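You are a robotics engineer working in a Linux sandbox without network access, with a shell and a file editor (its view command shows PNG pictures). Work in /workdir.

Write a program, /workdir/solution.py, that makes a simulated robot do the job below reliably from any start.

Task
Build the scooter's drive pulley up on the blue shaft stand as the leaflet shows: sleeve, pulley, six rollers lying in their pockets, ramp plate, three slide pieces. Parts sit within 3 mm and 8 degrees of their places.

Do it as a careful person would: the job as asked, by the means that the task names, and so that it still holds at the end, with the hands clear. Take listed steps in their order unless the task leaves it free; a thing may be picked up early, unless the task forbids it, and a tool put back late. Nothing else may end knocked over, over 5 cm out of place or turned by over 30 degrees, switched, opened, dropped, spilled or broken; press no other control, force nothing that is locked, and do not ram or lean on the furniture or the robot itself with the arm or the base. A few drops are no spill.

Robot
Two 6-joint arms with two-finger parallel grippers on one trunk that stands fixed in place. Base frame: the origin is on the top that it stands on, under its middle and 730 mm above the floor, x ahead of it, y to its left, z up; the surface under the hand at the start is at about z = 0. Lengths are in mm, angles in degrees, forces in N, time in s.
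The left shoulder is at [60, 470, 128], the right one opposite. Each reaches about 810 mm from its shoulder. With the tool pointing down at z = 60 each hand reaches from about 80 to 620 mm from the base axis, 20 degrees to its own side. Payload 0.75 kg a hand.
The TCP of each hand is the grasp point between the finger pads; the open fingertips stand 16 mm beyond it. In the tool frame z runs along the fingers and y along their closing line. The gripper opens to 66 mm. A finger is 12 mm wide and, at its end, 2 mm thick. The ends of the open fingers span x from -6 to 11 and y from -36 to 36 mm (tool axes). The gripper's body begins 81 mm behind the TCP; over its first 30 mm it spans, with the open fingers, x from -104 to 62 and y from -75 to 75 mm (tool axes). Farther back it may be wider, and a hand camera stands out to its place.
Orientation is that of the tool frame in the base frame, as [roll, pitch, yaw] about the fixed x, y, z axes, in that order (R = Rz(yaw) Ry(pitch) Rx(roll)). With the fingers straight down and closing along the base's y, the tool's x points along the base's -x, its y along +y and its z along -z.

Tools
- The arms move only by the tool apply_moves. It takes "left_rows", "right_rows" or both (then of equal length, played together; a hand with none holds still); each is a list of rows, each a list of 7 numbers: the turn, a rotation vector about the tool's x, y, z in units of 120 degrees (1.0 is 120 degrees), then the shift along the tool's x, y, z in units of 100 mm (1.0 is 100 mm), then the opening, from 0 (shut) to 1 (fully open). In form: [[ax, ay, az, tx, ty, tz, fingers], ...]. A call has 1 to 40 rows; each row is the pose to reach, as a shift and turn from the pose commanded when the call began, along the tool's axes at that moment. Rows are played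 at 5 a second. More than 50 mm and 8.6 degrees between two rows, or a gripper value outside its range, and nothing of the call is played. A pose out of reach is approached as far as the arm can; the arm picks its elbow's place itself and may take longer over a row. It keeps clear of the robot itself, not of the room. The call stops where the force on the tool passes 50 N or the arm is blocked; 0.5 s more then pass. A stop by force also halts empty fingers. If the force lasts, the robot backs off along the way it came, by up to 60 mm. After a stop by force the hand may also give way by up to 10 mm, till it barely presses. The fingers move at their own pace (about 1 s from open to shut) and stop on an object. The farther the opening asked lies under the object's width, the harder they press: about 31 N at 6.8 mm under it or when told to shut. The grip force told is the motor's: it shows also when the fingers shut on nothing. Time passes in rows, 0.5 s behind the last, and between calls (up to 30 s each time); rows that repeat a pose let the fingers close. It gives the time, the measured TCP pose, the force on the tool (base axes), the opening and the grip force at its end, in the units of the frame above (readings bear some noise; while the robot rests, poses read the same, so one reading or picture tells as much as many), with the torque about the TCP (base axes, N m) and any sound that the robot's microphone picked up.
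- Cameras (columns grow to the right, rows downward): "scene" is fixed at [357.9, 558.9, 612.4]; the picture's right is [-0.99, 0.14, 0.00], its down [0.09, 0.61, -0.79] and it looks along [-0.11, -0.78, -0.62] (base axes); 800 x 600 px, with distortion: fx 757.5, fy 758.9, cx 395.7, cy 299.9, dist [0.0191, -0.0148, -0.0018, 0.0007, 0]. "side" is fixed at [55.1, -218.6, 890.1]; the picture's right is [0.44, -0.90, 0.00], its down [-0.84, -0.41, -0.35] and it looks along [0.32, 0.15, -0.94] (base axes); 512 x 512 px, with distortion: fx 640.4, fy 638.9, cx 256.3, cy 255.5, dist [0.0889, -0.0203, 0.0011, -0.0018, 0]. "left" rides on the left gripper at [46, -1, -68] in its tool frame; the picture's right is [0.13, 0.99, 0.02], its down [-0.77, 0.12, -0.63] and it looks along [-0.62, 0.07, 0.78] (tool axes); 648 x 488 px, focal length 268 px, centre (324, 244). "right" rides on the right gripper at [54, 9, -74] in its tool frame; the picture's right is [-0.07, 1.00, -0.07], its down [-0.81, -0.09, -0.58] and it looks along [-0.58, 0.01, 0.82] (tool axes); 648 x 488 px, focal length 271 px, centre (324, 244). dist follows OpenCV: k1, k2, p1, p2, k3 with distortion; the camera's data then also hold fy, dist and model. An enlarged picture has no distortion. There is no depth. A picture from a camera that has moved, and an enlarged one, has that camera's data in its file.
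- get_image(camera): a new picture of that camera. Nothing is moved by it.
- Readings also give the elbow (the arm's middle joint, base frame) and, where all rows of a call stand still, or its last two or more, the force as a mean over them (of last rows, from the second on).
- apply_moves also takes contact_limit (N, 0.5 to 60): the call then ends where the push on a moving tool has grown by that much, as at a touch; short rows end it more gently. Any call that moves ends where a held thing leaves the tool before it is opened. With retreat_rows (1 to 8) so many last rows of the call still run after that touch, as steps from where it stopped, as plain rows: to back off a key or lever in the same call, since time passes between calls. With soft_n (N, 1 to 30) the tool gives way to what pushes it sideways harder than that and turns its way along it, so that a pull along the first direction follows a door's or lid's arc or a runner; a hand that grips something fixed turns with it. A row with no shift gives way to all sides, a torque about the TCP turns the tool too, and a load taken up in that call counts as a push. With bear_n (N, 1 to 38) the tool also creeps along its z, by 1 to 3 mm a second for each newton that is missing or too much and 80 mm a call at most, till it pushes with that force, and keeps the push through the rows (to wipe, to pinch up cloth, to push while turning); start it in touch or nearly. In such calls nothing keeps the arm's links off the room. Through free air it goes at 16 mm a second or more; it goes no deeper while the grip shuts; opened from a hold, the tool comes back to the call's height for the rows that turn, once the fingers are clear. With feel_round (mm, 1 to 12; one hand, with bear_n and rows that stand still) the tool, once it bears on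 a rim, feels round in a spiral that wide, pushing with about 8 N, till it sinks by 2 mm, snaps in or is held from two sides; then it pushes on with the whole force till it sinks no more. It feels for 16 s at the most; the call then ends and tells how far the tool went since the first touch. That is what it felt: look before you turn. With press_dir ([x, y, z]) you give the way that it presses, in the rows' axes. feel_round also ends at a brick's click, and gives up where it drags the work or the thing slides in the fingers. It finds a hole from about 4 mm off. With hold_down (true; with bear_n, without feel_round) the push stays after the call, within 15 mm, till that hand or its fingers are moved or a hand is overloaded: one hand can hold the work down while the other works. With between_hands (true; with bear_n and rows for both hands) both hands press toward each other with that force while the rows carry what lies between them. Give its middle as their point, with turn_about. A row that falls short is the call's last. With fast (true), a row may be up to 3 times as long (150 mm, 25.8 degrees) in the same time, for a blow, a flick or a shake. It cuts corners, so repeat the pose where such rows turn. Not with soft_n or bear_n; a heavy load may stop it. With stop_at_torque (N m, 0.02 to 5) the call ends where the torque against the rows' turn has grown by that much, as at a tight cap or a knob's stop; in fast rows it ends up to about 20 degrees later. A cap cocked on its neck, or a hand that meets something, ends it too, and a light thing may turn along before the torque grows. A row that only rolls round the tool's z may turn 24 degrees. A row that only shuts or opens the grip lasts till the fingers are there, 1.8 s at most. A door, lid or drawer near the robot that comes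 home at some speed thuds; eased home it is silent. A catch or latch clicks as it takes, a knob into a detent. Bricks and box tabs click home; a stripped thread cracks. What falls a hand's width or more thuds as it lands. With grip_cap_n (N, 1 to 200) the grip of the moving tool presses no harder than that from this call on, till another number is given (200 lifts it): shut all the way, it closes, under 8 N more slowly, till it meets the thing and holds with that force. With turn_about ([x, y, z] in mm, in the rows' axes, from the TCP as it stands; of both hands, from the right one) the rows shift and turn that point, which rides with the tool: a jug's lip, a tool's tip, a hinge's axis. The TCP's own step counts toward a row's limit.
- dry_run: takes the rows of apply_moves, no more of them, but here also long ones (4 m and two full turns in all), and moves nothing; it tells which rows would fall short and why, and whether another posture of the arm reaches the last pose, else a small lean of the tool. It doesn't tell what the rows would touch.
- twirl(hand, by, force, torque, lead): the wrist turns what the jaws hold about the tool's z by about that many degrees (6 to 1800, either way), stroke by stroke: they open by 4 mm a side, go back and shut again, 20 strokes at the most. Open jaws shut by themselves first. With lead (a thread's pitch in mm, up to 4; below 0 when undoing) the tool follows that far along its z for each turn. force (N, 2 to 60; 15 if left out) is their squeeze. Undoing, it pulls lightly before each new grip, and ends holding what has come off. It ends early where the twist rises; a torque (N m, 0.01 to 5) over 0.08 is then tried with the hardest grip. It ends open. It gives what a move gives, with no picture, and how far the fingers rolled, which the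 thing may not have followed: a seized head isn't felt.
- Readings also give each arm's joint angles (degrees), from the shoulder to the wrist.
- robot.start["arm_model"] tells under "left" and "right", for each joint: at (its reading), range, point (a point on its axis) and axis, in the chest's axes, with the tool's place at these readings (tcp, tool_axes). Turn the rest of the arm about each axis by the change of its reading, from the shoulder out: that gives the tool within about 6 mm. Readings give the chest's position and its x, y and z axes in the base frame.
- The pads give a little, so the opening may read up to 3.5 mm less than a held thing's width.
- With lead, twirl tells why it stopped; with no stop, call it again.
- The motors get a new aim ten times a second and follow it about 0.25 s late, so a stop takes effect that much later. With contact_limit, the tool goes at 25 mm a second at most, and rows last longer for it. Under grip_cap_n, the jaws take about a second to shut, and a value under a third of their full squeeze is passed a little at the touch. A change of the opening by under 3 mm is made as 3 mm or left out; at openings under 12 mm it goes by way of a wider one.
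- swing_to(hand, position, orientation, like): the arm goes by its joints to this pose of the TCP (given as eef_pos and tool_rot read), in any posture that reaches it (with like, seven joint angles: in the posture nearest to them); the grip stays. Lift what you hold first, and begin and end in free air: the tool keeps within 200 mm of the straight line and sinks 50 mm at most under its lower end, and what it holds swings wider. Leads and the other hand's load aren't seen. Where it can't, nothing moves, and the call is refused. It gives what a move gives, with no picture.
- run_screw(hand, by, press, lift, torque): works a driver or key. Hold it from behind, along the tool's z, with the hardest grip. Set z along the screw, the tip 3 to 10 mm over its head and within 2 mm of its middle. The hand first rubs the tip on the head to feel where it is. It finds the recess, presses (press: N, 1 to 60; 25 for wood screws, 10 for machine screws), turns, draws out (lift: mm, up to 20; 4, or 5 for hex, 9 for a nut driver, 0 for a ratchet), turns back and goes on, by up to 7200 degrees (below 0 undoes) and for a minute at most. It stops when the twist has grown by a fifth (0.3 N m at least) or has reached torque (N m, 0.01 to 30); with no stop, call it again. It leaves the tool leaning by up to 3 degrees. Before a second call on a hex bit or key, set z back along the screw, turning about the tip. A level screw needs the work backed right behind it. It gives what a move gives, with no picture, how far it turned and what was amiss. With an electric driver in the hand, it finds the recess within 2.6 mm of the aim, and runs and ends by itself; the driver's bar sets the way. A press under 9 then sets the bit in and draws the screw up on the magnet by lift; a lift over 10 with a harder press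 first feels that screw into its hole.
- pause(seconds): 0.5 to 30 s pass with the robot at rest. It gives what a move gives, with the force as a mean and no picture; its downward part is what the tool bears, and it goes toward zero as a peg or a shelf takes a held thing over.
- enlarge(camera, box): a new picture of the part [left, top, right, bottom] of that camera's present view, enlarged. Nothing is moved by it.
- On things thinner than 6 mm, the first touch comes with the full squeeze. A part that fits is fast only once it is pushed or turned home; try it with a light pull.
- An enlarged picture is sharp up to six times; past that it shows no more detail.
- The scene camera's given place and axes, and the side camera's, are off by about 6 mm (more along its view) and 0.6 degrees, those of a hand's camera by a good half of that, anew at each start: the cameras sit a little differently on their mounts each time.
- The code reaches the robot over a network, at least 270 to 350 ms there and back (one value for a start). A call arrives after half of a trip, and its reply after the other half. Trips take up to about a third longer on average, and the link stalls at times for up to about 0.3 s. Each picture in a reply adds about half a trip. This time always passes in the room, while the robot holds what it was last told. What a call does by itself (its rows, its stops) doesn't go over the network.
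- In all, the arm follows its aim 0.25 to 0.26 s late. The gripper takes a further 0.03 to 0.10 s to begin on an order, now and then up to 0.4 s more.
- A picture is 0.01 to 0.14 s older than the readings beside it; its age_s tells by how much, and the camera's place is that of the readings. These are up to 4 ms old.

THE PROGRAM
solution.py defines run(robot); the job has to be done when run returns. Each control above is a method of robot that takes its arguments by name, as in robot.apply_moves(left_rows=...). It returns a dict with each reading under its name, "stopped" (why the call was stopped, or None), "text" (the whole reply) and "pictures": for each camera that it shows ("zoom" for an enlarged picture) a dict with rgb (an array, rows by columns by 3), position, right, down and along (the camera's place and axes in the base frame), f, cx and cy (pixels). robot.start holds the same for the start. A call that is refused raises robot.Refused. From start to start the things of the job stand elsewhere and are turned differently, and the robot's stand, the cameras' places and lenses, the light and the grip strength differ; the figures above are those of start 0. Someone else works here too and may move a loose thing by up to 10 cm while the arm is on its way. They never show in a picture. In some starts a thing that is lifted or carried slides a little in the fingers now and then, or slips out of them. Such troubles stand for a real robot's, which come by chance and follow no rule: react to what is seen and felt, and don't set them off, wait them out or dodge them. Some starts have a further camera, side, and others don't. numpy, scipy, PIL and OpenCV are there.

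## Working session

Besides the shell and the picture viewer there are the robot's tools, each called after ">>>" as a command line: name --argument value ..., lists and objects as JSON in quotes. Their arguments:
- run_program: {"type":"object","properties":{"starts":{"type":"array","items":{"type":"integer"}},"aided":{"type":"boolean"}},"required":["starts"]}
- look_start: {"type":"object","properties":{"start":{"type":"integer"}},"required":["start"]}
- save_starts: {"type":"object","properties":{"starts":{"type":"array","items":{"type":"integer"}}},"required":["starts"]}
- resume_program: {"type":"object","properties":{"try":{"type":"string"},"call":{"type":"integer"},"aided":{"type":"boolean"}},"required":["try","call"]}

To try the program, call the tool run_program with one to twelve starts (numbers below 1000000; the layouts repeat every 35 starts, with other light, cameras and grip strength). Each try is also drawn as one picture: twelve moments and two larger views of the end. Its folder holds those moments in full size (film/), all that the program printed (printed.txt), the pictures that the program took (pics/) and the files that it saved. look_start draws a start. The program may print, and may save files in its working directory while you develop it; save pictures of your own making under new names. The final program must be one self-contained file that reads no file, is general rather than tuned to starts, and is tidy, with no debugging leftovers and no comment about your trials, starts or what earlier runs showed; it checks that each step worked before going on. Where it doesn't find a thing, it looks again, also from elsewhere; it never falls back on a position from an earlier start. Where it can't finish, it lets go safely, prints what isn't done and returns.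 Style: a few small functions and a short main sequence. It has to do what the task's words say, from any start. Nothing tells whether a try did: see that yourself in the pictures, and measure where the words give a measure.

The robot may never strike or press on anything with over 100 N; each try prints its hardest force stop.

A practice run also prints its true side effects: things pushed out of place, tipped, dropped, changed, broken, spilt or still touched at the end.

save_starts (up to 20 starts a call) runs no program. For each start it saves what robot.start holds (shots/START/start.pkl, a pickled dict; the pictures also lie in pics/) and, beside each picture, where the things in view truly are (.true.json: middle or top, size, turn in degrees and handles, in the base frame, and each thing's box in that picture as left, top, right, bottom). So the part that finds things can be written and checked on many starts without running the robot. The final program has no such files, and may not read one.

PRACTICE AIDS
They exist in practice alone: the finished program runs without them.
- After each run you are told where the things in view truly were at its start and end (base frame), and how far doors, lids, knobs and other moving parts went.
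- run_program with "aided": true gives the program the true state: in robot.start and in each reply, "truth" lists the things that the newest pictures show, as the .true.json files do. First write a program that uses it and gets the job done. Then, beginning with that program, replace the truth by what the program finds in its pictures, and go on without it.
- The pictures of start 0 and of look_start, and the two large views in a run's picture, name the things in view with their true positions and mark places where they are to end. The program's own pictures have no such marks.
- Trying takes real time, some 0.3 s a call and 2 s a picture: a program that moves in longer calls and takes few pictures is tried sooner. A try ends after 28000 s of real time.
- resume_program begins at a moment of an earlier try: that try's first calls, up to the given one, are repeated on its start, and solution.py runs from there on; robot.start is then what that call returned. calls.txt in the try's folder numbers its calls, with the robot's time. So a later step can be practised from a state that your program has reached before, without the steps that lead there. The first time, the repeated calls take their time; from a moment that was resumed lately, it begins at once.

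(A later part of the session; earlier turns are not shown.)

```bash
cd /workdir && cat src/c_vision.py src/d_find.py
```

```text
# ---------------------------------------------------------------- fitting shapes to pictures

class View:
    """A picture, the pose of its camera, and a mask of what the hand hides in it."""

    def __init__(self, rgb, f, middle, T, free=None):
        self.rgb, self.f, self.middle, self.T, self.eye = rgb, f, middle, T, T[:3, 3]
        self.tone = cv2.GaussianBlur(16 * np.sqrt(self.rgb.astype(np.float32) + 4), (0, 0), 0.9)
        self.free = np.ones(self.rgb.shape[:2], np.float32) if free is None else free
        dx, dy = (cv2.Sobel(self.tone, -1, k, 1 - k) / 8 for k in (1, 0))
        power = (dx * dx + dy * dy).sum(2)
        self.grain = max(0.8, float(np.sqrt(np.percentile(power, 35))))
        self.slant = np.dstack([(dx * dx - dy * dy).sum(2), 2 * (dx * dy).sum(2)])
        self.slant /= (power + (4 * self.grain) ** 2)[..., None]
        self.soft_slant = cv2.GaussianBlur(self.slant, (0, 0), 0.7) * self.free[..., None]

    def reduced(self, point, detail):
        """A smaller copy, with so many pixels to the mm at a point."""
        k = min(1, detail * length(point - self.eye) / self.f)
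        rgb, free = (cv2.resize(image, None, fx=k, fy=k, interpolation=cv2.INTER_AREA) for image in (self.rgb, self.free))
        return View(rgb, self.f * k, (self.middle + 0.5) * k - 0.5, self.T, free)

    def pixels(self, points):
        p = apply(inverse(self.T), points)
        return self.middle + self.f * p[..., :2] / np.maximum(p[..., 2:], 1)

    def point(self, pixel, z):
        """Where the ray through a pixel comes to a height."""
        ray = self.T[:3, :3] @ np.r_[(pixel - self.middle) / self.f, 1]
        return self.eye + ray * (z - self.eye[2]) / min(ray[2], -1e-3)

    def hide(self, points):
        hull = cv2.convexHull(self.pixels(np.reshape(points, (-1, 3))).round().astype(np.int32))
        cv2.fillConvexPoly(self.free, hull, 0)
        cv2.polylines(self.free, [hull], True, 0, 5)
        self.soft_slant *= self.free[..., None]

    def hide_all(self, parts):
        for part in parts:
            self.hide(part.outline())

    def shows(self, pixels):
        return sample(self.free, pixels) > 0.99

    def trace(self, edges):
        """The middles of edge pieces in the picture, and their normals."""
        ends = self.pixels(edges)
        return ends.mean(-2), unit(ends[..., 1, :] - ends[..., 0, :])[..., ::-1] * [-1, 1]

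    def edge_offsets(self, spots, normals, reach):
        """How far along its normal each spot is from a likely edge; nan where there is none."""
        steps = np.arange(-reach - 2, reach + 3)
        across = spots[:, None] + normals[:, None] * steps[:, None]
        tone = np.mean([sample(self.tone, across + k * normals[:, None, ::-1] * [1, -1]) for k in (-1.5, 0, 1.5)], 0)
        slope = length(tone[:, 2:] - tone[:, :-2]) / 2
        before, peak, after = slope[:, :-2], slope[:, 1:-1], slope[:, 2:]
        found = (peak > before) & (peak >= after) & (peak > 1.8 * self.grain)
        found &= self.shows(across[:, 2:-2])
        offsets = steps[2:-2] + found * (before - after) / np.minimum(before - 2 * peak + after, -1e-6) / 2
        best = (found * np.sqrt(peak) * np.exp(-1.4 * (offsets / reach) ** 2)).argmax(1)
        return np.where(found, offsets, np.nan)[np.arange(len(spots)), best]


def sample(image, pixels):
    """The image's values at an array of pixels; 0 outside it."""
    count = pixels.size // 2
    padded = np.resize(np.float32(pixels), (count // 256 + 1, 256, 2))
    values = cv2.remap(image, padded, None, cv2.INTER_LINEAR).reshape(-1, *image.shape[2:])
    return values[:count].reshape(pixels.shape[:-1] + image.shape[2:])


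def doubled(normals):
    """Directions at twice their angle, so that opposite ones agree."""
    return np.stack([normals[..., 0] ** 2 - normals[..., 1] ** 2, 2 * normals[..., 0] * normals[..., 1]], -1)


def certainty(shift, turn, axes=np.eye(3)):
    """The information matrix of a pose with these spreads along and about some axes."""
    both = np.kron(np.eye(2), axes)
    return both @ np.diag(np.r_[np.ones(3) * shift, np.ones(3) * turn] ** -2.0) @ both.T


def agreement(view, edges, shifts):
    """For each shift of some edges, how well the picture's edges run along them."""
    scores = []
    for some in np.array_split(shifts, len(shifts) // 1000 + 1):
        spots, normals = view.trace(edges + some[:, None, None])
        scores.append((sample(view.soft_slant, spots) * doubled(normals)).sum((1, 2)) / max(len(edges), 30))
    return np.concatenate(scores)


def refine(stages, guess, prior, others):
    """The guess with its edges drawn onto those of a view, in ever finer stages; it has a score up to 1."""
    fit = Part(guess.shape, guess.T)
    for view in stages:
        edges = fit.edges_seen_from(view.eye, others)
        for reach in (4, 4, 3, 3, 2, 2):
            spots, normals = view.trace(apply(fit.T, edges))
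            offsets = np.nan_to_num(view.edge_offsets(spots, normals, reach), nan=1e3)
            weights = view.shows(spots) * 150 / (len(edges) + 50) / reach ** 2 / (1 + (2 * offsets / reach) ** 2) ** 2
            moved = [view.pixels(apply(nudged(fit.T, e[:3], e[3:]), edges)).mean(1) for e in np.eye(6) * 0.01]
            slopes = ((np.array(moved) - spots) * normals).sum(2) / 0.01
            fit.information = slopes * weights @ slopes.T + prior
            change = np.linalg.solve(fit.information, slopes * weights @ offsets + prior @ gap(fit.T, guess.T))
            fit.T = nudged(fit.T, change[:3], change[3:])
    scores = []
    for view in stages[-2:]:
        spots, normals = view.trace(apply(fit.T, edges))
        along = (sample(view.slant, spots) * doubled(normals)).sum(1)[view.shows(spots)]
        scores.append(along.sum() / max(len(along), 30))
    fit.score = np.mean(scores) * (redness(view, fit) if fit.shape is Roller else 1)
    return fit


def redness(view, roller):
    """Up to 1 as more of a roller's coat is red in the picture: an empty pocket has much the same edges."""
    pixels = view.pixels(apply(roller.T, np.vstack([ring(8, z, 12)[:, 0] for z in (1, 7, 13)]) * Shape.scale))
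    red = Roller.tint(*sample(view.rgb, pixels).T.astype(float))[view.shows(pixels)] > 0.4
    return min(1, red.sum() / (0.6 * len(red) + 0.1))


def fused(fits):
    """One part out of its fits in several views, whose cameras are each a little off."""
    weights = [np.linalg.inv(10 * np.linalg.inv(fit.information) + 0.15 * np.eye(6)) for fit in fits]
    change = np.linalg.solve(sum(weights), sum(w @ gap(fits[-1].T, fit.T) for w, fit in zip(weights, fits)))
    part = Part(fits[0].shape, nudged(fits[-1].T, change[:3], change[3:]))
    strain = sum(gap(part.T, fit.T) @ w @ gap(part.T, fit.T) for w, fit in zip(weights, fits))
    part.score, part.fits = np.mean([fit.score for fit in fits]) - strain / 1000, fits
    return part


def locate(views, guesses, shifts, prior, others=(), keep=3):
    """The best fit that grows out of any of the guesses, each tried at many shifts."""
    details = (1.4, 2.6, 4.5) if guesses[0].shape.radius < 20 else (1, 2, 4)
    stages = [[view.reduced(guesses[0].centre, detail) for detail in details] for view in views]
    ranked = []
    for guess in guesses:
        scores = np.array([agreement(view, apply(guess.T, guess.edges_seen_from(view.eye, others)), shifts)
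                           for view, *_ in stages])
        ranked.append((scores.max(1).sum(), [Part(guess.shape, nudged(guess.T, s)) for s in shifts[scores.argmax(1)]]))
    ranked.sort(key=lambda entry: -entry[0])
    fits = [fused([refine(*pair, prior, others) for pair in zip(stages, starts)]) for _, starts in ranked[:keep]]
    return max(fits, key=lambda fit: fit.score)


# ---------------------------------------------------------------- finding things in pictures

def peaks(cells, values, least, apart, count):
    """The cells with the highest values, some way apart."""
    found, values = [], values.copy()
    while len(found) < count and len(values) and values.max() > least:
        found.append(cells[values.argmax()])
        values[length(cells - found[-1]) < apart] = least
    return found


def standing_out(view, shape, cells):
    """How much more of a shape's tint there is at each cell than on most of a ring round it."""
    tint = shape.tint(*cv2.split(cv2.GaussianBlur(view.rgb.astype(np.float32), (0, 0), 1)))
    inner, outer = (view.pixels(cells[:, None] + ring(r, 0, 12)[:, 0]) for r in (0.45 * shape.radius, shape.radius + 9))
    around_it = np.where(view.shows(outer), sample(tint, outer), 9)
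    return (sample(tint, inner).mean(1) - np.percentile(around_it, 65, axis=1)) * view.shows(inner).all(1)


def find_leaflet(views, beyond):
    """The leaflet, as the white panel whose lower edge and sides stand out most beyond a point."""
    inside, outside = (mirrored(line([0, 0, 0], [0, half, 0], [68, half, 132], count=15)).mean(1) + lift
                       for half, lift in ((203, [2, 0, 4]), (217, [-4, 0, 0])))
    whites = [np.log(cv2.GaussianBlur(view.rgb.min(2).astype(np.float32), (0, 0), 1.5) + 10) for view in views]

    def contrast(T):
        steps = []
        for view, white in zip(views, whites):
            a, b = view.pixels(apply(T, [inside, outside]))
            steps.append(np.clip(sample(white, a) - sample(white, b), -0.3, 1) * view.shows(a) * view.shows(b))
        return np.sum(steps)

    T = pose(beyond + 170 * X)
    for xs, ys, yaws in ((span(110, 4), [0], span(14, 2)), ([0], span(120, 6), [0]), (span(6, 1), [0], span(3, 0.5))):
        T = max((T @ pose([x, y, 0], Z * yaw) for x, y, yaw in grid(xs, ys, yaws)), key=contrast)
    return Part(Leaflet, T) if contrast(T) > 10 else None


def candidates(view, shape, cells):
    """Spots on the bench where a view seems to show a shape."""
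    spots = []
    if hasattr(shape, 'rim'):
        spots += peaks(cells, agreement(view, shape.rim[::2] * Shape.scale, cells), 0.22, shape.radius, 2)
    if shape.small:
        spots += peaks(cells, standing_out(view, shape, cells + 11 * Z), 0.22, 15, 8)
    return spots


def find_parts(views, shape, cells):
    """What may be parts of a shape, resting on some cells or a board's thickness lower; the likeliest first."""
    fits = []
    for view in views:
        seen = cells[view.shows(view.pixels(cells)) & (unit(view.eye - cells)[:, 2] > 0.72)]
        for spot in candidates(view, shape, seen) if len(seen) else []:
            guesses = shape.lying(spot, step=20 if shape.small else 5)
            fits.append(locate([view], guesses, grid(span(6, 1.5), span(6, 1.5), [0, -BOARD]), certainty([4, 4, 1], 2)))
            fits[-1].rank = fits[-1].score + 0.5 * (unit(view.eye - spot)[2] - 0.9)
    if shape in (Roller, Slide):
        for fit in fits:
            contrasts = sorted(standing_out(view, shape, fit.centre + grid(span(4, 2), span(4, 2), [0])).max() for view in views)
            fit.rank += min(0.6, np.mean(contrasts[-2:])) - 0.4
    parts = []
    for fit in sorted(fits, key=lambda fit: -fit.rank):
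        if fit.rank > 0.42 and all(length((fit.centre - part.centre)[:2]) > 15 for part in parts):
            parts.append(fit)
    return parts
```

```bash
cd /workdir && cat src/e_arm.py src/f_bench.py
```

```text
# ---------------------------------------------------------------- arms

UPPER_ARM, FOREARM, WRIST, CRANK = 305.94, 300.0, 199.8, 11.31
JOINT_RANGE = np.array([[-170, -50, 30, -120, 12, -171], [170, 67, 165, 120, 123, 171]])
FRICTION = np.array([0.26, 0.66, 0.4, 0.18, 0.05, 0.25])  # how far each moving joint trails its aim
RUN_UP = np.array([0.5, 0.5, 0.8, 0.9, 0.9, 1.0])         # a joint's travel before it runs smoothly
HAND_BODY = np.vstack([grid([-25, 35], [-75, -40, 0, 40, 75], [-81, -111]),
                       grid([-108, -60], [-25, 25], [-95, -145]), grid([40, 66], [-22, 22], [-62, -88]),
                       grid([-35, 35], [-35, 35], [-200])])


def eased(*stops, pace=1.0):
    """A smooth path of joint angles through some stops, in steps that fit in a row."""
    stops = np.array(stops)
    steps = abs(np.diff(stops, axis=0))
    rows = np.r_[0, np.maximum(steps @ [11, 11, 8, 3.5, 3.5, 0] / 36, steps.sum(1) / 6.5).cumsum()] / pace
    done = (1 - np.cos(np.linspace(0, np.pi, int(1.3 * rows[-1]) + 3)[1:])) / 2
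    return np.array([np.interp(done * rows[-1], rows, joint) for joint in stops.T]).T


class Arm:
    """One arm with its gripper and camera. Joint angles and poses are the true, calibrated ones."""

    def __init__(self, robot, side):
        self.robot, self.side = robot, side
        self.shoulder = np.array([60, 470 if side == 'left' else -470, 128])
        self.offsets = np.zeros(6)                        # true joint angles less those read
        self.sag = np.array([0, 0.25, 0.2, 0, 0.1, 0])    # read joint angles less their aims
        self.held = None                                  # the part in the fingers, in the tool frame
        self.taken_at = None                              # the hand's pose when it gripped that part
        self.read(robot.start)
        self.aim, self.opening = self.motors, OPEN
        self.first_picture = camera = robot.start['pictures'][side]
        axes = Rotation.from_matrix(np.transpose([camera[k] for k in ('right', 'down', 'along')])).as_matrix()
        self.mount = inverse(self.T) @ pose(camera['position'], axes)
        self.f, self.size = camera['f'], np.array(camera['rgb'].shape[1::-1])

    @property
    def q(self):
        return self.motors + self.offsets

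    @property
    def T(self):
        return self.forward(self.q)

    def forward(self, q):
        elbow = pose(self.shoulder, Z * q[0]) @ pose(turn=Y * (q[1] + CRANK)) @ pose(Z * UPPER_ARM, Y * (q[2] - CRANK))
        return elbow @ pose(Z * FOREARM, Z * q[3]) @ pose(turn=Y * q[4]) @ pose(Z * WRIST, Z * q[5])

    def joints(self, T):
        wrist = T[:3, 3] - WRIST * T[:3, 2] - self.shoulder
        bend = np.arccos(np.clip((wrist @ wrist - UPPER_ARM ** 2 - FOREARM ** 2) / (2 * UPPER_ARM * FOREARM), -1, 1))
        stoop = angle(wrist, Z) - heading([UPPER_ARM + FOREARM * np.cos(bend), FOREARM * np.sin(bend)])
        q = [heading(wrist), stoop - CRANK, np.degrees(bend) + CRANK]
        R = (inverse(pose(turn=Z * q[0]) @ pose(turn=Y * (q[1] + q[2]))) @ T)[:3, :3]
        return np.array(q + [heading(R[:, 2]), angle(R[:, 2], Z), heading([-R[2, 0], R[2, 1]])])

    def slack(self, T):
        """How many degrees the tightest joint has to spare at a pose; below 0 if out of reach."""
        motors = self.joints(T) - self.offsets
        return min((motors - JOINT_RANGE[0]).min(), (JOINT_RANGE[1] - motors).min())

    def read(self, reply):
        turn = Rotation.from_euler('xyz', reply[self.side + '_tool_rot'], degrees=True).as_matrix()
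        self.motors = self.joints(pose(reply[self.side + '_eef_pos'], turn))
        self.width = reply[self.side + '_gripper_width']

    def send(self, aims):
        """Plays aims for the motors. Tells whether they ran to their end."""
        steps = []
        for a, b in zip([self.aim, *aims], aims):
            step = gap(self.forward(a), self.forward(b))
            steps += list(np.linspace(a, b, int(max(length(step[:3]) / 45, length(step[3:]) / 8.2)) + 2)[1:])
        for some in np.array_split(steps, (len(steps) + 39) // 40):
            moves = [gap(np.eye(4), inverse(self.forward(self.aim)) @ self.forward(aim)) for aim in some]
            rows = [np.r_[move[3:] / 120, move[:3] / 100, self.opening / OPEN].tolist() for move in moves]
            reply = self.robot.apply_moves(**{self.side + '_rows': rows})
            self.read(reply)
            self.aim = self.motors - self.sag if reply['stopped'] else some[-1]
            if reply['stopped']:
                return False
        return True

    def drive(self, path, learn=0.7):
        """Follows joint angles, aiming ahead by the friction, and puts a share of the miss down to sag."""
        at, way, aims = self.q, np.zeros(6), []
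        aim = np.clip(self.aim, self.motors - self.sag - FRICTION, self.motors - self.sag + FRICTION)
        for q in path:
            moving = abs(q - at) > 0.03
            way, at = np.where(moving, np.sign(q - at), way), np.where(moving, q, at)
            aim = np.where(moving, q - self.offsets - self.sag + way * FRICTION, aim)
            aims.append(aim)
        if not self.send(aims + [aim]):
            raise Trouble('a move was stopped')
        self.sag = self.sag + learn * abs(way) * np.clip(self.q - at, -1.5, 1.5)
        if self.held and self.width < 5:
            self.held = None
            raise Trouble('it has slipped out of the fingers')

    def straight(self, A, B):
        """Joint angles along the straight way between two poses."""
        step = gap(A, B)
        shares = np.linspace(0, 1, int(length(step) / 10) + 2)
        return [self.joints(nudged(A, share * step[:3], share * step[3:])) for share in shares]

    def slide_to(self, T, pace=0.6, learn=0):
        self.drive(eased(*self.straight(self.T, T), pace=pace), learn)

    def arrive(self, T, side, learn):
        """Comes to a pose from one side, with a run-up for each joint so that it ends repeatably."""
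        start = nudged(T, side)
        last = self.straight(start, T)
        back = last[0] - np.where(last[-1] < last[0] - 0.03, -RUN_UP, RUN_UP)
        self.drive([*eased(*self.straight(self.T, start), back, pace=0.7), *eased(back, *last, pace=0.4)], learn)

    def grip(self, opening):
        self.opening = min(opening, OPEN)
        self.send([self.aim] * 2)

    def view(self, picture):
        middle = np.array([picture['cx'], picture['cy']]) - 0.5
        view = View(picture['rgb'], picture['f'], middle, self.T @ self.mount)
        for side in (1, -1):
            view.hide(apply(self.T, finger(self.width) * [1, side, 1]))
        return view

    def look(self, points=None):
        """A new view from the hand's camera, enlarged to some points if they are given."""
        if points is None:
            return self.view(self.robot.get_image(camera=self.side)['pictures'][self.side])
        p = apply(inverse(self.T @ self.mount), points)
        pixels = np.clip(self.size / 2 + self.f * p[:, :2] / np.maximum(p[:, 2:], 1), 0, self.size)
        half = self.size / 2 * max(1 / 6, *(np.ptp(pixels, axis=0) / self.size))
        middle = np.clip((pixels.min(0) + pixels.max(0)) / 2, half, self.size - half)
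        box = np.r_[middle - half, middle + half].round().astype(int).tolist()
        return self.view(self.robot.enlarge(camera=self.side, box=box)['pictures']['zoom'])


# ---------------------------------------------------------------- the bench: free room and ways through it

class Room:
    """The free space over the bench, with each part taken for a round column."""

    def __init__(self, bench, but=None):
        self.level, self.leaflet = bench.level, bench.leaflet
        self.parts = [part for part in bench.loose + bench.assembly() if part is not but]
        self.middles = np.reshape([part.centre[:2] for part in self.parts], (-1, 2))
        self.radii = np.array([length((part.outline() - part.centre)[:, :2]).max() for part in self.parts])
        self.tops = np.array([part.outline()[:, 2].max() for part in self.parts])

    def from_leaflet(self, points):
        return Leaflet.distance(apply(inverse(self.leaflet.T), points)).min() if self.leaflet else np.inf

    def from_parts(self, points):
        return np.maximum(length(points[:, None, :2] - self.middles) - self.radii, points[:, 2:] - self.tops).min(0)

    def around(self, points):
        return min(points[:, 2].min() - self.level, self.from_leaflet(points), *self.from_parts(points))

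    def for_hand(self, arm, T):
        load = [arm.held.outline()[::4]] if arm.held else []
        return self.around(apply(T, np.vstack([HAND_BODY, mirrored(finger(arm.opening)), *load])))

    def touches(self, points):
        return any(part.contains(points).any() for part, apart in zip(self.parts, self.from_parts(points)) if apart < 1)


class Bench:
    """Both arms, and what is known of the things before them."""

    def __init__(self, robot):
        self.arms = [Arm(robot, 'left'), Arm(robot, 'right')]
        self.working = None
        self.stand = self.leaflet = None
        self.loose = []      # parts that lie about
        self.spots = []      # flat, empty spots that both hands reach, the best first
        self.built = []      # parts on the stand, posed in the stand's frame
        self.failures = []   # places at which a part was not found or could not be taken

    @property
    def level(self):
        """The height of the board's top."""
        return self.stand.T[2, 3] if self.stand else 0

    def assembly(self):
        return [self.stand] + [Part(p.shape, self.stand.T @ p.T) for p in self.built] if self.stand else []

    def on_stand(self, part):
        return bool(length((part.centre - self.stand.centre)[:2]) < Stand.radius)

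    def failures_at(self, part):
        return sum(length((part.centre - place)[:2]) < 12 for place in self.failures)

    def landmark(self):
        """What best shows the assembly's place: the pulley, once it is on."""
        pulleys = [part for part in self.assembly() if part.shape is Pulley]
        return pulleys[0] if pulleys else Part(SleevedStand if self.built else Stand, self.stand.T)

    def travel(self, arm, T):
        """Takes a hand through free air to a pose, with the other one out of its way."""
        if self.working is not arm:
            self.park(self.arms[arm is self.arms[0]])
            self.working = arm
        self.swing(arm, arm.joints(T))

    def park(self, arm):
        self.swing(arm, np.r_[-12 * np.sign(arm.shoulder[1]), -5, 85, 0, 95, arm.q[5]])

    def swing(self, arm, goal):
        """Goes to joint angles, raised at the shoulder on the way as far as is needed."""
        ends, room = np.array([arm.q, goal]), Room(self)
        wanted = min(22, *[room.for_hand(arm, arm.forward(q)) - 2 for q in ends])
        paths = [eased(ends[0], *(ends - [0, lift, 0, 0, 0, 0]), goal) for lift in (0, 3, 6, 10, 15, 22, 30)]
        arm.drive(max(paths, key=lambda path: min(wanted, *[room.for_hand(arm, arm.forward(q)) for q in path])))

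    def viewpoints(self, arm, point, distance, margin=15):
        """Poses of a hand from which its camera sees a point clear of the fingers."""
        eye, room = arm.mount[:3, 3], Room(self)
        seen = pose(-eye - distance * unit(TIP + 24 * X - eye))
        poses = [pose(point, Z * yaw) @ pose(turn=Y * (180 + lean)) @ seen
                 for yaw, lean in grid(range(0, 360, 20), span(40, 10))]
        return [T for T in poses if arm.slack(T) > 1 and room.for_hand(arm, T) > margin]

    def visit(self, point, distance, arms=None, earlier=()):
        """Brings a camera over a point, or aside from earlier views of it. Gives that arm."""
        def effort(arm, T):
            sight = apply(T, arm.mount[:3, 3]) - point
            aside = sum(3 * max(0, 32 - angle(sight, view.eye - point)) for view in earlier)
            return angle(sight, Z) + aside + abs(arm.joints(T) - arm.q).sum() / 8 + 15 * (arm is not self.working)

        for arm in self.arms:
            arm.opening = arm.opening if arm.held else OPEN
        choices = [(arm, T) for arm in arms or self.arms for T in self.viewpoints(arm, point, distance)]
        if not choices:
            raise Trouble('no camera can get there')
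        arm, T = min(choices, key=lambda choice: effort(*choice))
        self.travel(arm, T)
        return arm
```

```bash
cd /workdir && cat src/g_calib.py src/h_plan.py
```

```text
# ---------------------------------------------------------------- calibration and survey

def sight_stand(view, near):
    """The stand's pose in a view whose camera may be several degrees off."""
    rough = locate([view], [Part(Stand, pose(near))], grid(span(40, 2), span(40, 2), span(16, 8)), certainty(10, 4))
    tilted = [Part(Stand, pose(apply(rough.T, Z * 9), [*tilt, 0]) @ pose(Z * -9)) for tilt in grid(span(8, 2), span(8, 2))]
    return locate([view], tilted, grid(span(1, 1), span(1, 1), span(3, 3)), certainty(10, 4))


def find_stand(bench):
    """Looks over the bench for the blue stand. Gives the view that shows it."""
    cells = grid(np.arange(100, 480, 4), span(280, 4), [bench.level])
    for x, y in ((270, 0), (270, 140), (270, -140), (170, 0), (350, 0)):
        view = bench.visit(np.array([x, y, bench.level]), 330).look()
        for spot in peaks(cells, standing_out(view, Stand, cells + 10 * Z), 0.2, 80, 2):
            stand = sight_stand(view, spot)
            if stand.score > 0.55 and angle(stand.T[:3, 2], Z) < 12:
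                bench.stand = Part(Stand, pose([*stand.T[:2, 3], bench.level]))
                return view
    raise Trouble('the stand is not to be seen')


def varied_postures(bench, arm, count):
    """Joint angles, as unlike each other as can be, from which a camera sees the stand."""
    centre = bench.stand.centre - 12 * Z
    qs = np.array([arm.joints(T) for T in bench.viewpoints(arm, centre, 200, 35)
                   if angle(apply(T, arm.mount[:3, 3]) - centre, Z) < 33])
    if len(qs) < count:
        raise Trouble('the stand is out of reach')
    chosen = [qs[qs[:, 5].argmin()]]
    while len(chosen) < count:
        chosen.append(qs[np.min([length((qs - q) * [3, 3, 3, 3, 3, 1]) for q in chosen], 0).argmax()])
    return sorted(chosen, key=lambda q: -q[5] * arm.q[5])


def sight_from_all_sides(bench, arm):
    """The stand, with the motors' angles, from several postures, and the fingertips, all in the camera's frame."""
    sightings, pictures = [], []
    for q in varied_postures(bench, arm, 5):
        bench.travel(arm, arm.forward(q))
        view = arm.look()
        stand = sight_stand(view, bench.stand.T[:3, 3])
        pictures.append(view.rgb)
        if stand.score > 0.55:
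            sightings.append((arm.motors, inverse(view.T) @ stand.T))
    still = View(np.mean(pictures, 0), view.f, view.middle, arm.mount)
    fingers = locate([still], [Part(Fingers, pose())], grid(span(11, 1), span(11, 1), span(12, 2)), certainty(10, 0.3))
    return sightings, apply(inverse(arm.mount) @ fingers.T, TIP)


def solve_calibration(bench, seen_by_arms):
    """Finds the joint offsets, camera mounts, size factor and stand's place that explain all sightings."""
    def misfit(x):
        terms = [x[24:25] / 5]
        for arm, own, (sightings, tips) in zip(bench.arms, x[:24].reshape(2, 12), seen_by_arms):
            mount = nudged(arm.mount, own[6:9], own[9:])
            terms += [own / np.r_[1.5, 0.8, 0.8, 3, 3, 3, 4, 4, 4, 0.35, 0.35, 0.35],
                      (apply(mount, tips) - TIP) / 0.3]
            for motors, seen in sightings:
                T = arm.forward(motors + own[:6]) @ mount @ pose(seen[:3, 3] * (1 + x[24] / 100), seen[:3, :3])
                terms += [(apply(T, Z * 10) - Z * 10 - x[25:]) / [0.4, 0.4, 0.6], T[:2, 2] / 0.006]
        return np.concatenate(terms)

    x = least_squares(misfit, np.r_[np.zeros(25), bench.stand.T[:3, 3]]).x
    result = least_squares(misfit, x, loss='cauchy', f_scale=2)
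    return result.x, np.mean(abs(result.fun) < 4)


def calibrate(bench, pictures):
    """Finds the stand and the leaflet, and calibrates both arms on the stand."""
    views = [arm.view(pictures[arm.side]) for arm in bench.arms]
    for _ in range(3):
        views.append(find_stand(bench))
        bench.leaflet = find_leaflet(views, bench.stand.T[:3, 3] - BOARD * Z)
        seen_by_arms = [sight_from_all_sides(bench, arm) for arm in bench.arms]
        x, agreeing = solve_calibration(bench, seen_by_arms)
        if agreeing > 0.92 and all(len(sightings) > 3 for sightings, _ in seen_by_arms):
            for arm, own in zip(bench.arms, x[:24].reshape(2, 12)):
                arm.offsets, arm.mount = own[:6], nudged(arm.mount, own[6:9], own[9:])
            Shape.scale, bench.stand.T = 1 + x[24] / 100, pose(x[25:])
            return
    raise Trouble('the views of the stand do not agree')


def cover(bench, cells, start):
    """Views that between them show nearly all of some cells of the bench from above."""
    views, halo = [], np.vstack([ring(22, 0, 6)[:, 0], 36 * Z])
    for arm in sorted(bench.arms, key=lambda arm: arm is not bench.working):
        while len(mine := cells[cells[:, 1] * arm.shoulder[1] > 0]) > 6:
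            crowd = (length(mine[:, None] - mine) < 115).sum(1)
            target = mine[np.argsort(-crowd + length(mine - start) / 25)[0]]
            cells = cells[length(cells - target) > 45]
            with contextlib.suppress(Trouble):
                views.append(bench.visit(target, 280, [arm]).look())
                shown = views[-1].shows(views[-1].pixels(cells[:, None] + halo)).all(1)
                cells = cells[~shown | (unit(views[-1].eye - cells)[:, 2] < 0.76)]
    return views


def flat_spots(views, cells):
    """The cells in the order of how plain their surroundings look."""
    roughness = np.zeros(len(cells))
    for view in views:
        pixels = view.pixels(cells[:, None] + grid(span(24, 1.5), span(24, 1.5), [0]))
        shown = view.shows(pixels).all(1) & (unit(view.eye - cells)[:, 2] > 0.7)
        roughness = np.maximum(roughness, shown * np.percentile(length(sample(view.soft_slant, pixels)), 98, axis=1))
    return cells[np.argsort(np.where(roughness > 0, roughness, 2) + length(cells - 130 * X) / 1000)]


def survey(bench, wanted, wider=0):
    """Finds the leaflet, so many loose parts of each shape, and spots on which to set a part down."""
    foot = bench.stand.T[:3, 3]

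    def cells(step):
        spots = grid(np.arange(100 - wider / 4, 550 + wider / 2, step), foot[1] + span(280 + wider, step), foot[2:])
        return spots[apply(inverse(bench.leaflet.T), spots)[:, 0] < wider / 2] if bench.leaflet else spots

    views = cover(bench, cells(20), foot + wider * X)
    bench.leaflet = find_leaflet(views, foot - BOARD * Z) or bench.leaflet
    bench.loose, known = [], [bench.leaflet] * bool(bench.leaflet) + bench.assembly()
    for shape in (Pulley, Plate, Roller, Sleeve, Slide):
        for view in views:
            view.hide_all(known)
        found = find_parts(views, shape, cells(2)) if wanted[shape] else []
        known = sorted(found, key=lambda part: 0.2 * bench.failures_at(part) - part.rank)[:wanted[shape]]
        bench.loose += known
    bench.spots = flat_spots(views, grid(np.arange(120, 400, 15), span(75, 15), foot[2:]))


# ---------------------------------------------------------------- choosing a hand and a grip

Hold = collections.namedtuple('Hold', 'T width cost fitting')    # the tool in a part's frame
Stance = collections.namedtuple('Stance', 'cost T opening')      # a part's pose as a hold takes it or leaves it
Move = collections.namedtuple('Move', 'cost arm hold start end final')


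@functools.cache
def holds(shape):
    """All the ways of holding a shape. Only those across its first grip's width can fit it."""
    found = []
    for axis, width, middle, depths in shape.grips:
        turns = [0] if axis is Z and not shape.period else range(0, 360, 10)
        for sign, turn, depth in itertools.product((1, -1), turns, depths):
            T = pose(middle * Shape.scale, swing(Y, sign * axis)) @ pose(turn=Y * turn) @ pose(Z * depth - TIP)
            found.append(Hold(T, width * Shape.scale, 0.4 * (depths[0] - depth), width == shape.grips[0][1]))
    return found


def above(bench, held, T):
    """The pose over T at which the held part clears the shaft."""
    return nudged(T, Z * (bench.level + Stand.height + 14 - apply(T, held.outline())[:, 2].min()))


def tightness(room, T, width, floor):
    """How nearly a hand at T, open a little more than a width, touches anything; and that opening."""
    body = room.around(apply(T, HAND_BODY))
    choices = []
    for spare in (12, 7):
        fingers = [apply(T, mirrored(finger(width + spare, margin))) for margin in (0, 1.2, 3)]
        gaps = np.array([body - 4, room.from_leaflet(fingers[0]) - 2, 3 * (fingers[0][:, 2].min() - floor)])
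        if gaps.min() > 0:
            scrapes = sum(cost for cost, points in zip((8, 1.5, 0.5), fingers) if room.touches(points))
            choices.append((scrapes + np.maximum(0, 1.5 - gaps / 4).sum() + (12 - spare) / 10, width + spare))
        if body < 4 or choices and choices[0][0] <= 0.5:
            break
    return min(choices, default=(np.inf, 0))


def stances(bench, room, shape, poses, fitting=False):
    """For each arm and hold, the easiest stance at a part that lies in one of some poses."""
    best = {}
    floor = Part(shape, poses[0]).outline()[:, 2].min()
    for same, (index, hold) in itertools.product([T for P in poses for T in shape.alike(P)], enumerate(holds(shape))):
        T = same @ hold.T
        if T[2, 2] > -0.55 or abs(T[2, 1]) > 0.5 or fitting and not hold.fitting:
            continue
        before = above(bench, Part(shape, inverse(hold.T)), T) if fitting else T @ pose(-STAND_OFF * Z)
        slacks = {arm: min(arm.slack(before), arm.slack(nudged(T, 20 * Z))) for arm in bench.arms if arm.slack(T) > 2}
        if max(slacks.values(), default=0) < 2 or room.around(apply(before, HAND_BODY)) < 6:
            continue
        cost, opening = tightness(room, T, hold.width, floor)
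        cost += (angle(T[:3, 2], -Z) / 25) ** 2 + 10 * T[2, 1] ** 2 + hold.cost / 2
        for arm, slack in slacks.items():
            stance = Stance(cost + max(0, 1.5 - slack / 6), same, opening)
            if slack >= 2 and stance.cost < best.get((arm, index), [np.inf])[0]:
                best[arm, index] = stance
    return best


def easiest(shape, starts, ends, extra=0, final=False):
    """The easiest move between two sets of stances."""
    moves = [Move(starts[key].cost + ends[key].cost + extra, key[0], holds(shape)[key[1]], starts[key], ends[key], final)
             for key in starts if key in ends]
    return min(moves, key=lambda move: move.cost, default=Move(np.inf, *[None] * 5))


def free_spot(bench, room):
    return max(bench.spots, key=lambda spot: min(45, *room.from_parts(spot[None])))


def plan(bench, part, seats, regrip):
    """The next move that brings a part to one of the seats: straight there, or to a spot for another grip or hand."""
    shape, room = part.shape, Room(bench, part)
    here = stances(bench, Room(bench), shape, [part.T])
    there = stances(bench, room, shape, [bench.stand.T @ seat for seat in seats], fitting=True)
    best = easiest(shape, here, there, final=True)
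    for rests in (shape.rests[:1], shape.rests):
        if not here or not there or best.cost < regrip + sum(min(s.cost for s in end.values()) for end in (here, there)):
            break
        stops = [stances(bench, room, shape, [rest.T]) for rest in shape.lying(free_spot(bench, room), rests, 30)]
        onward = [easiest(shape, stop, there, regrip).cost for stop in stops]
        for _ in range(2 * (len(rests) > 1)):
            onward = [min(own, *[easiest(shape, stop, other, cost + regrip).cost for other, cost in zip(stops, onward)])
                      for stop, own in zip(stops, onward)]
        best = min(best, *[easiest(shape, here, *pair) for pair in zip(stops, onward)], key=lambda move: move.cost)
        if best.cost < 2 * regrip + 8:
            break
    if not best.arm:
        raise Trouble('no hand can take it and fit it')
    return best
```

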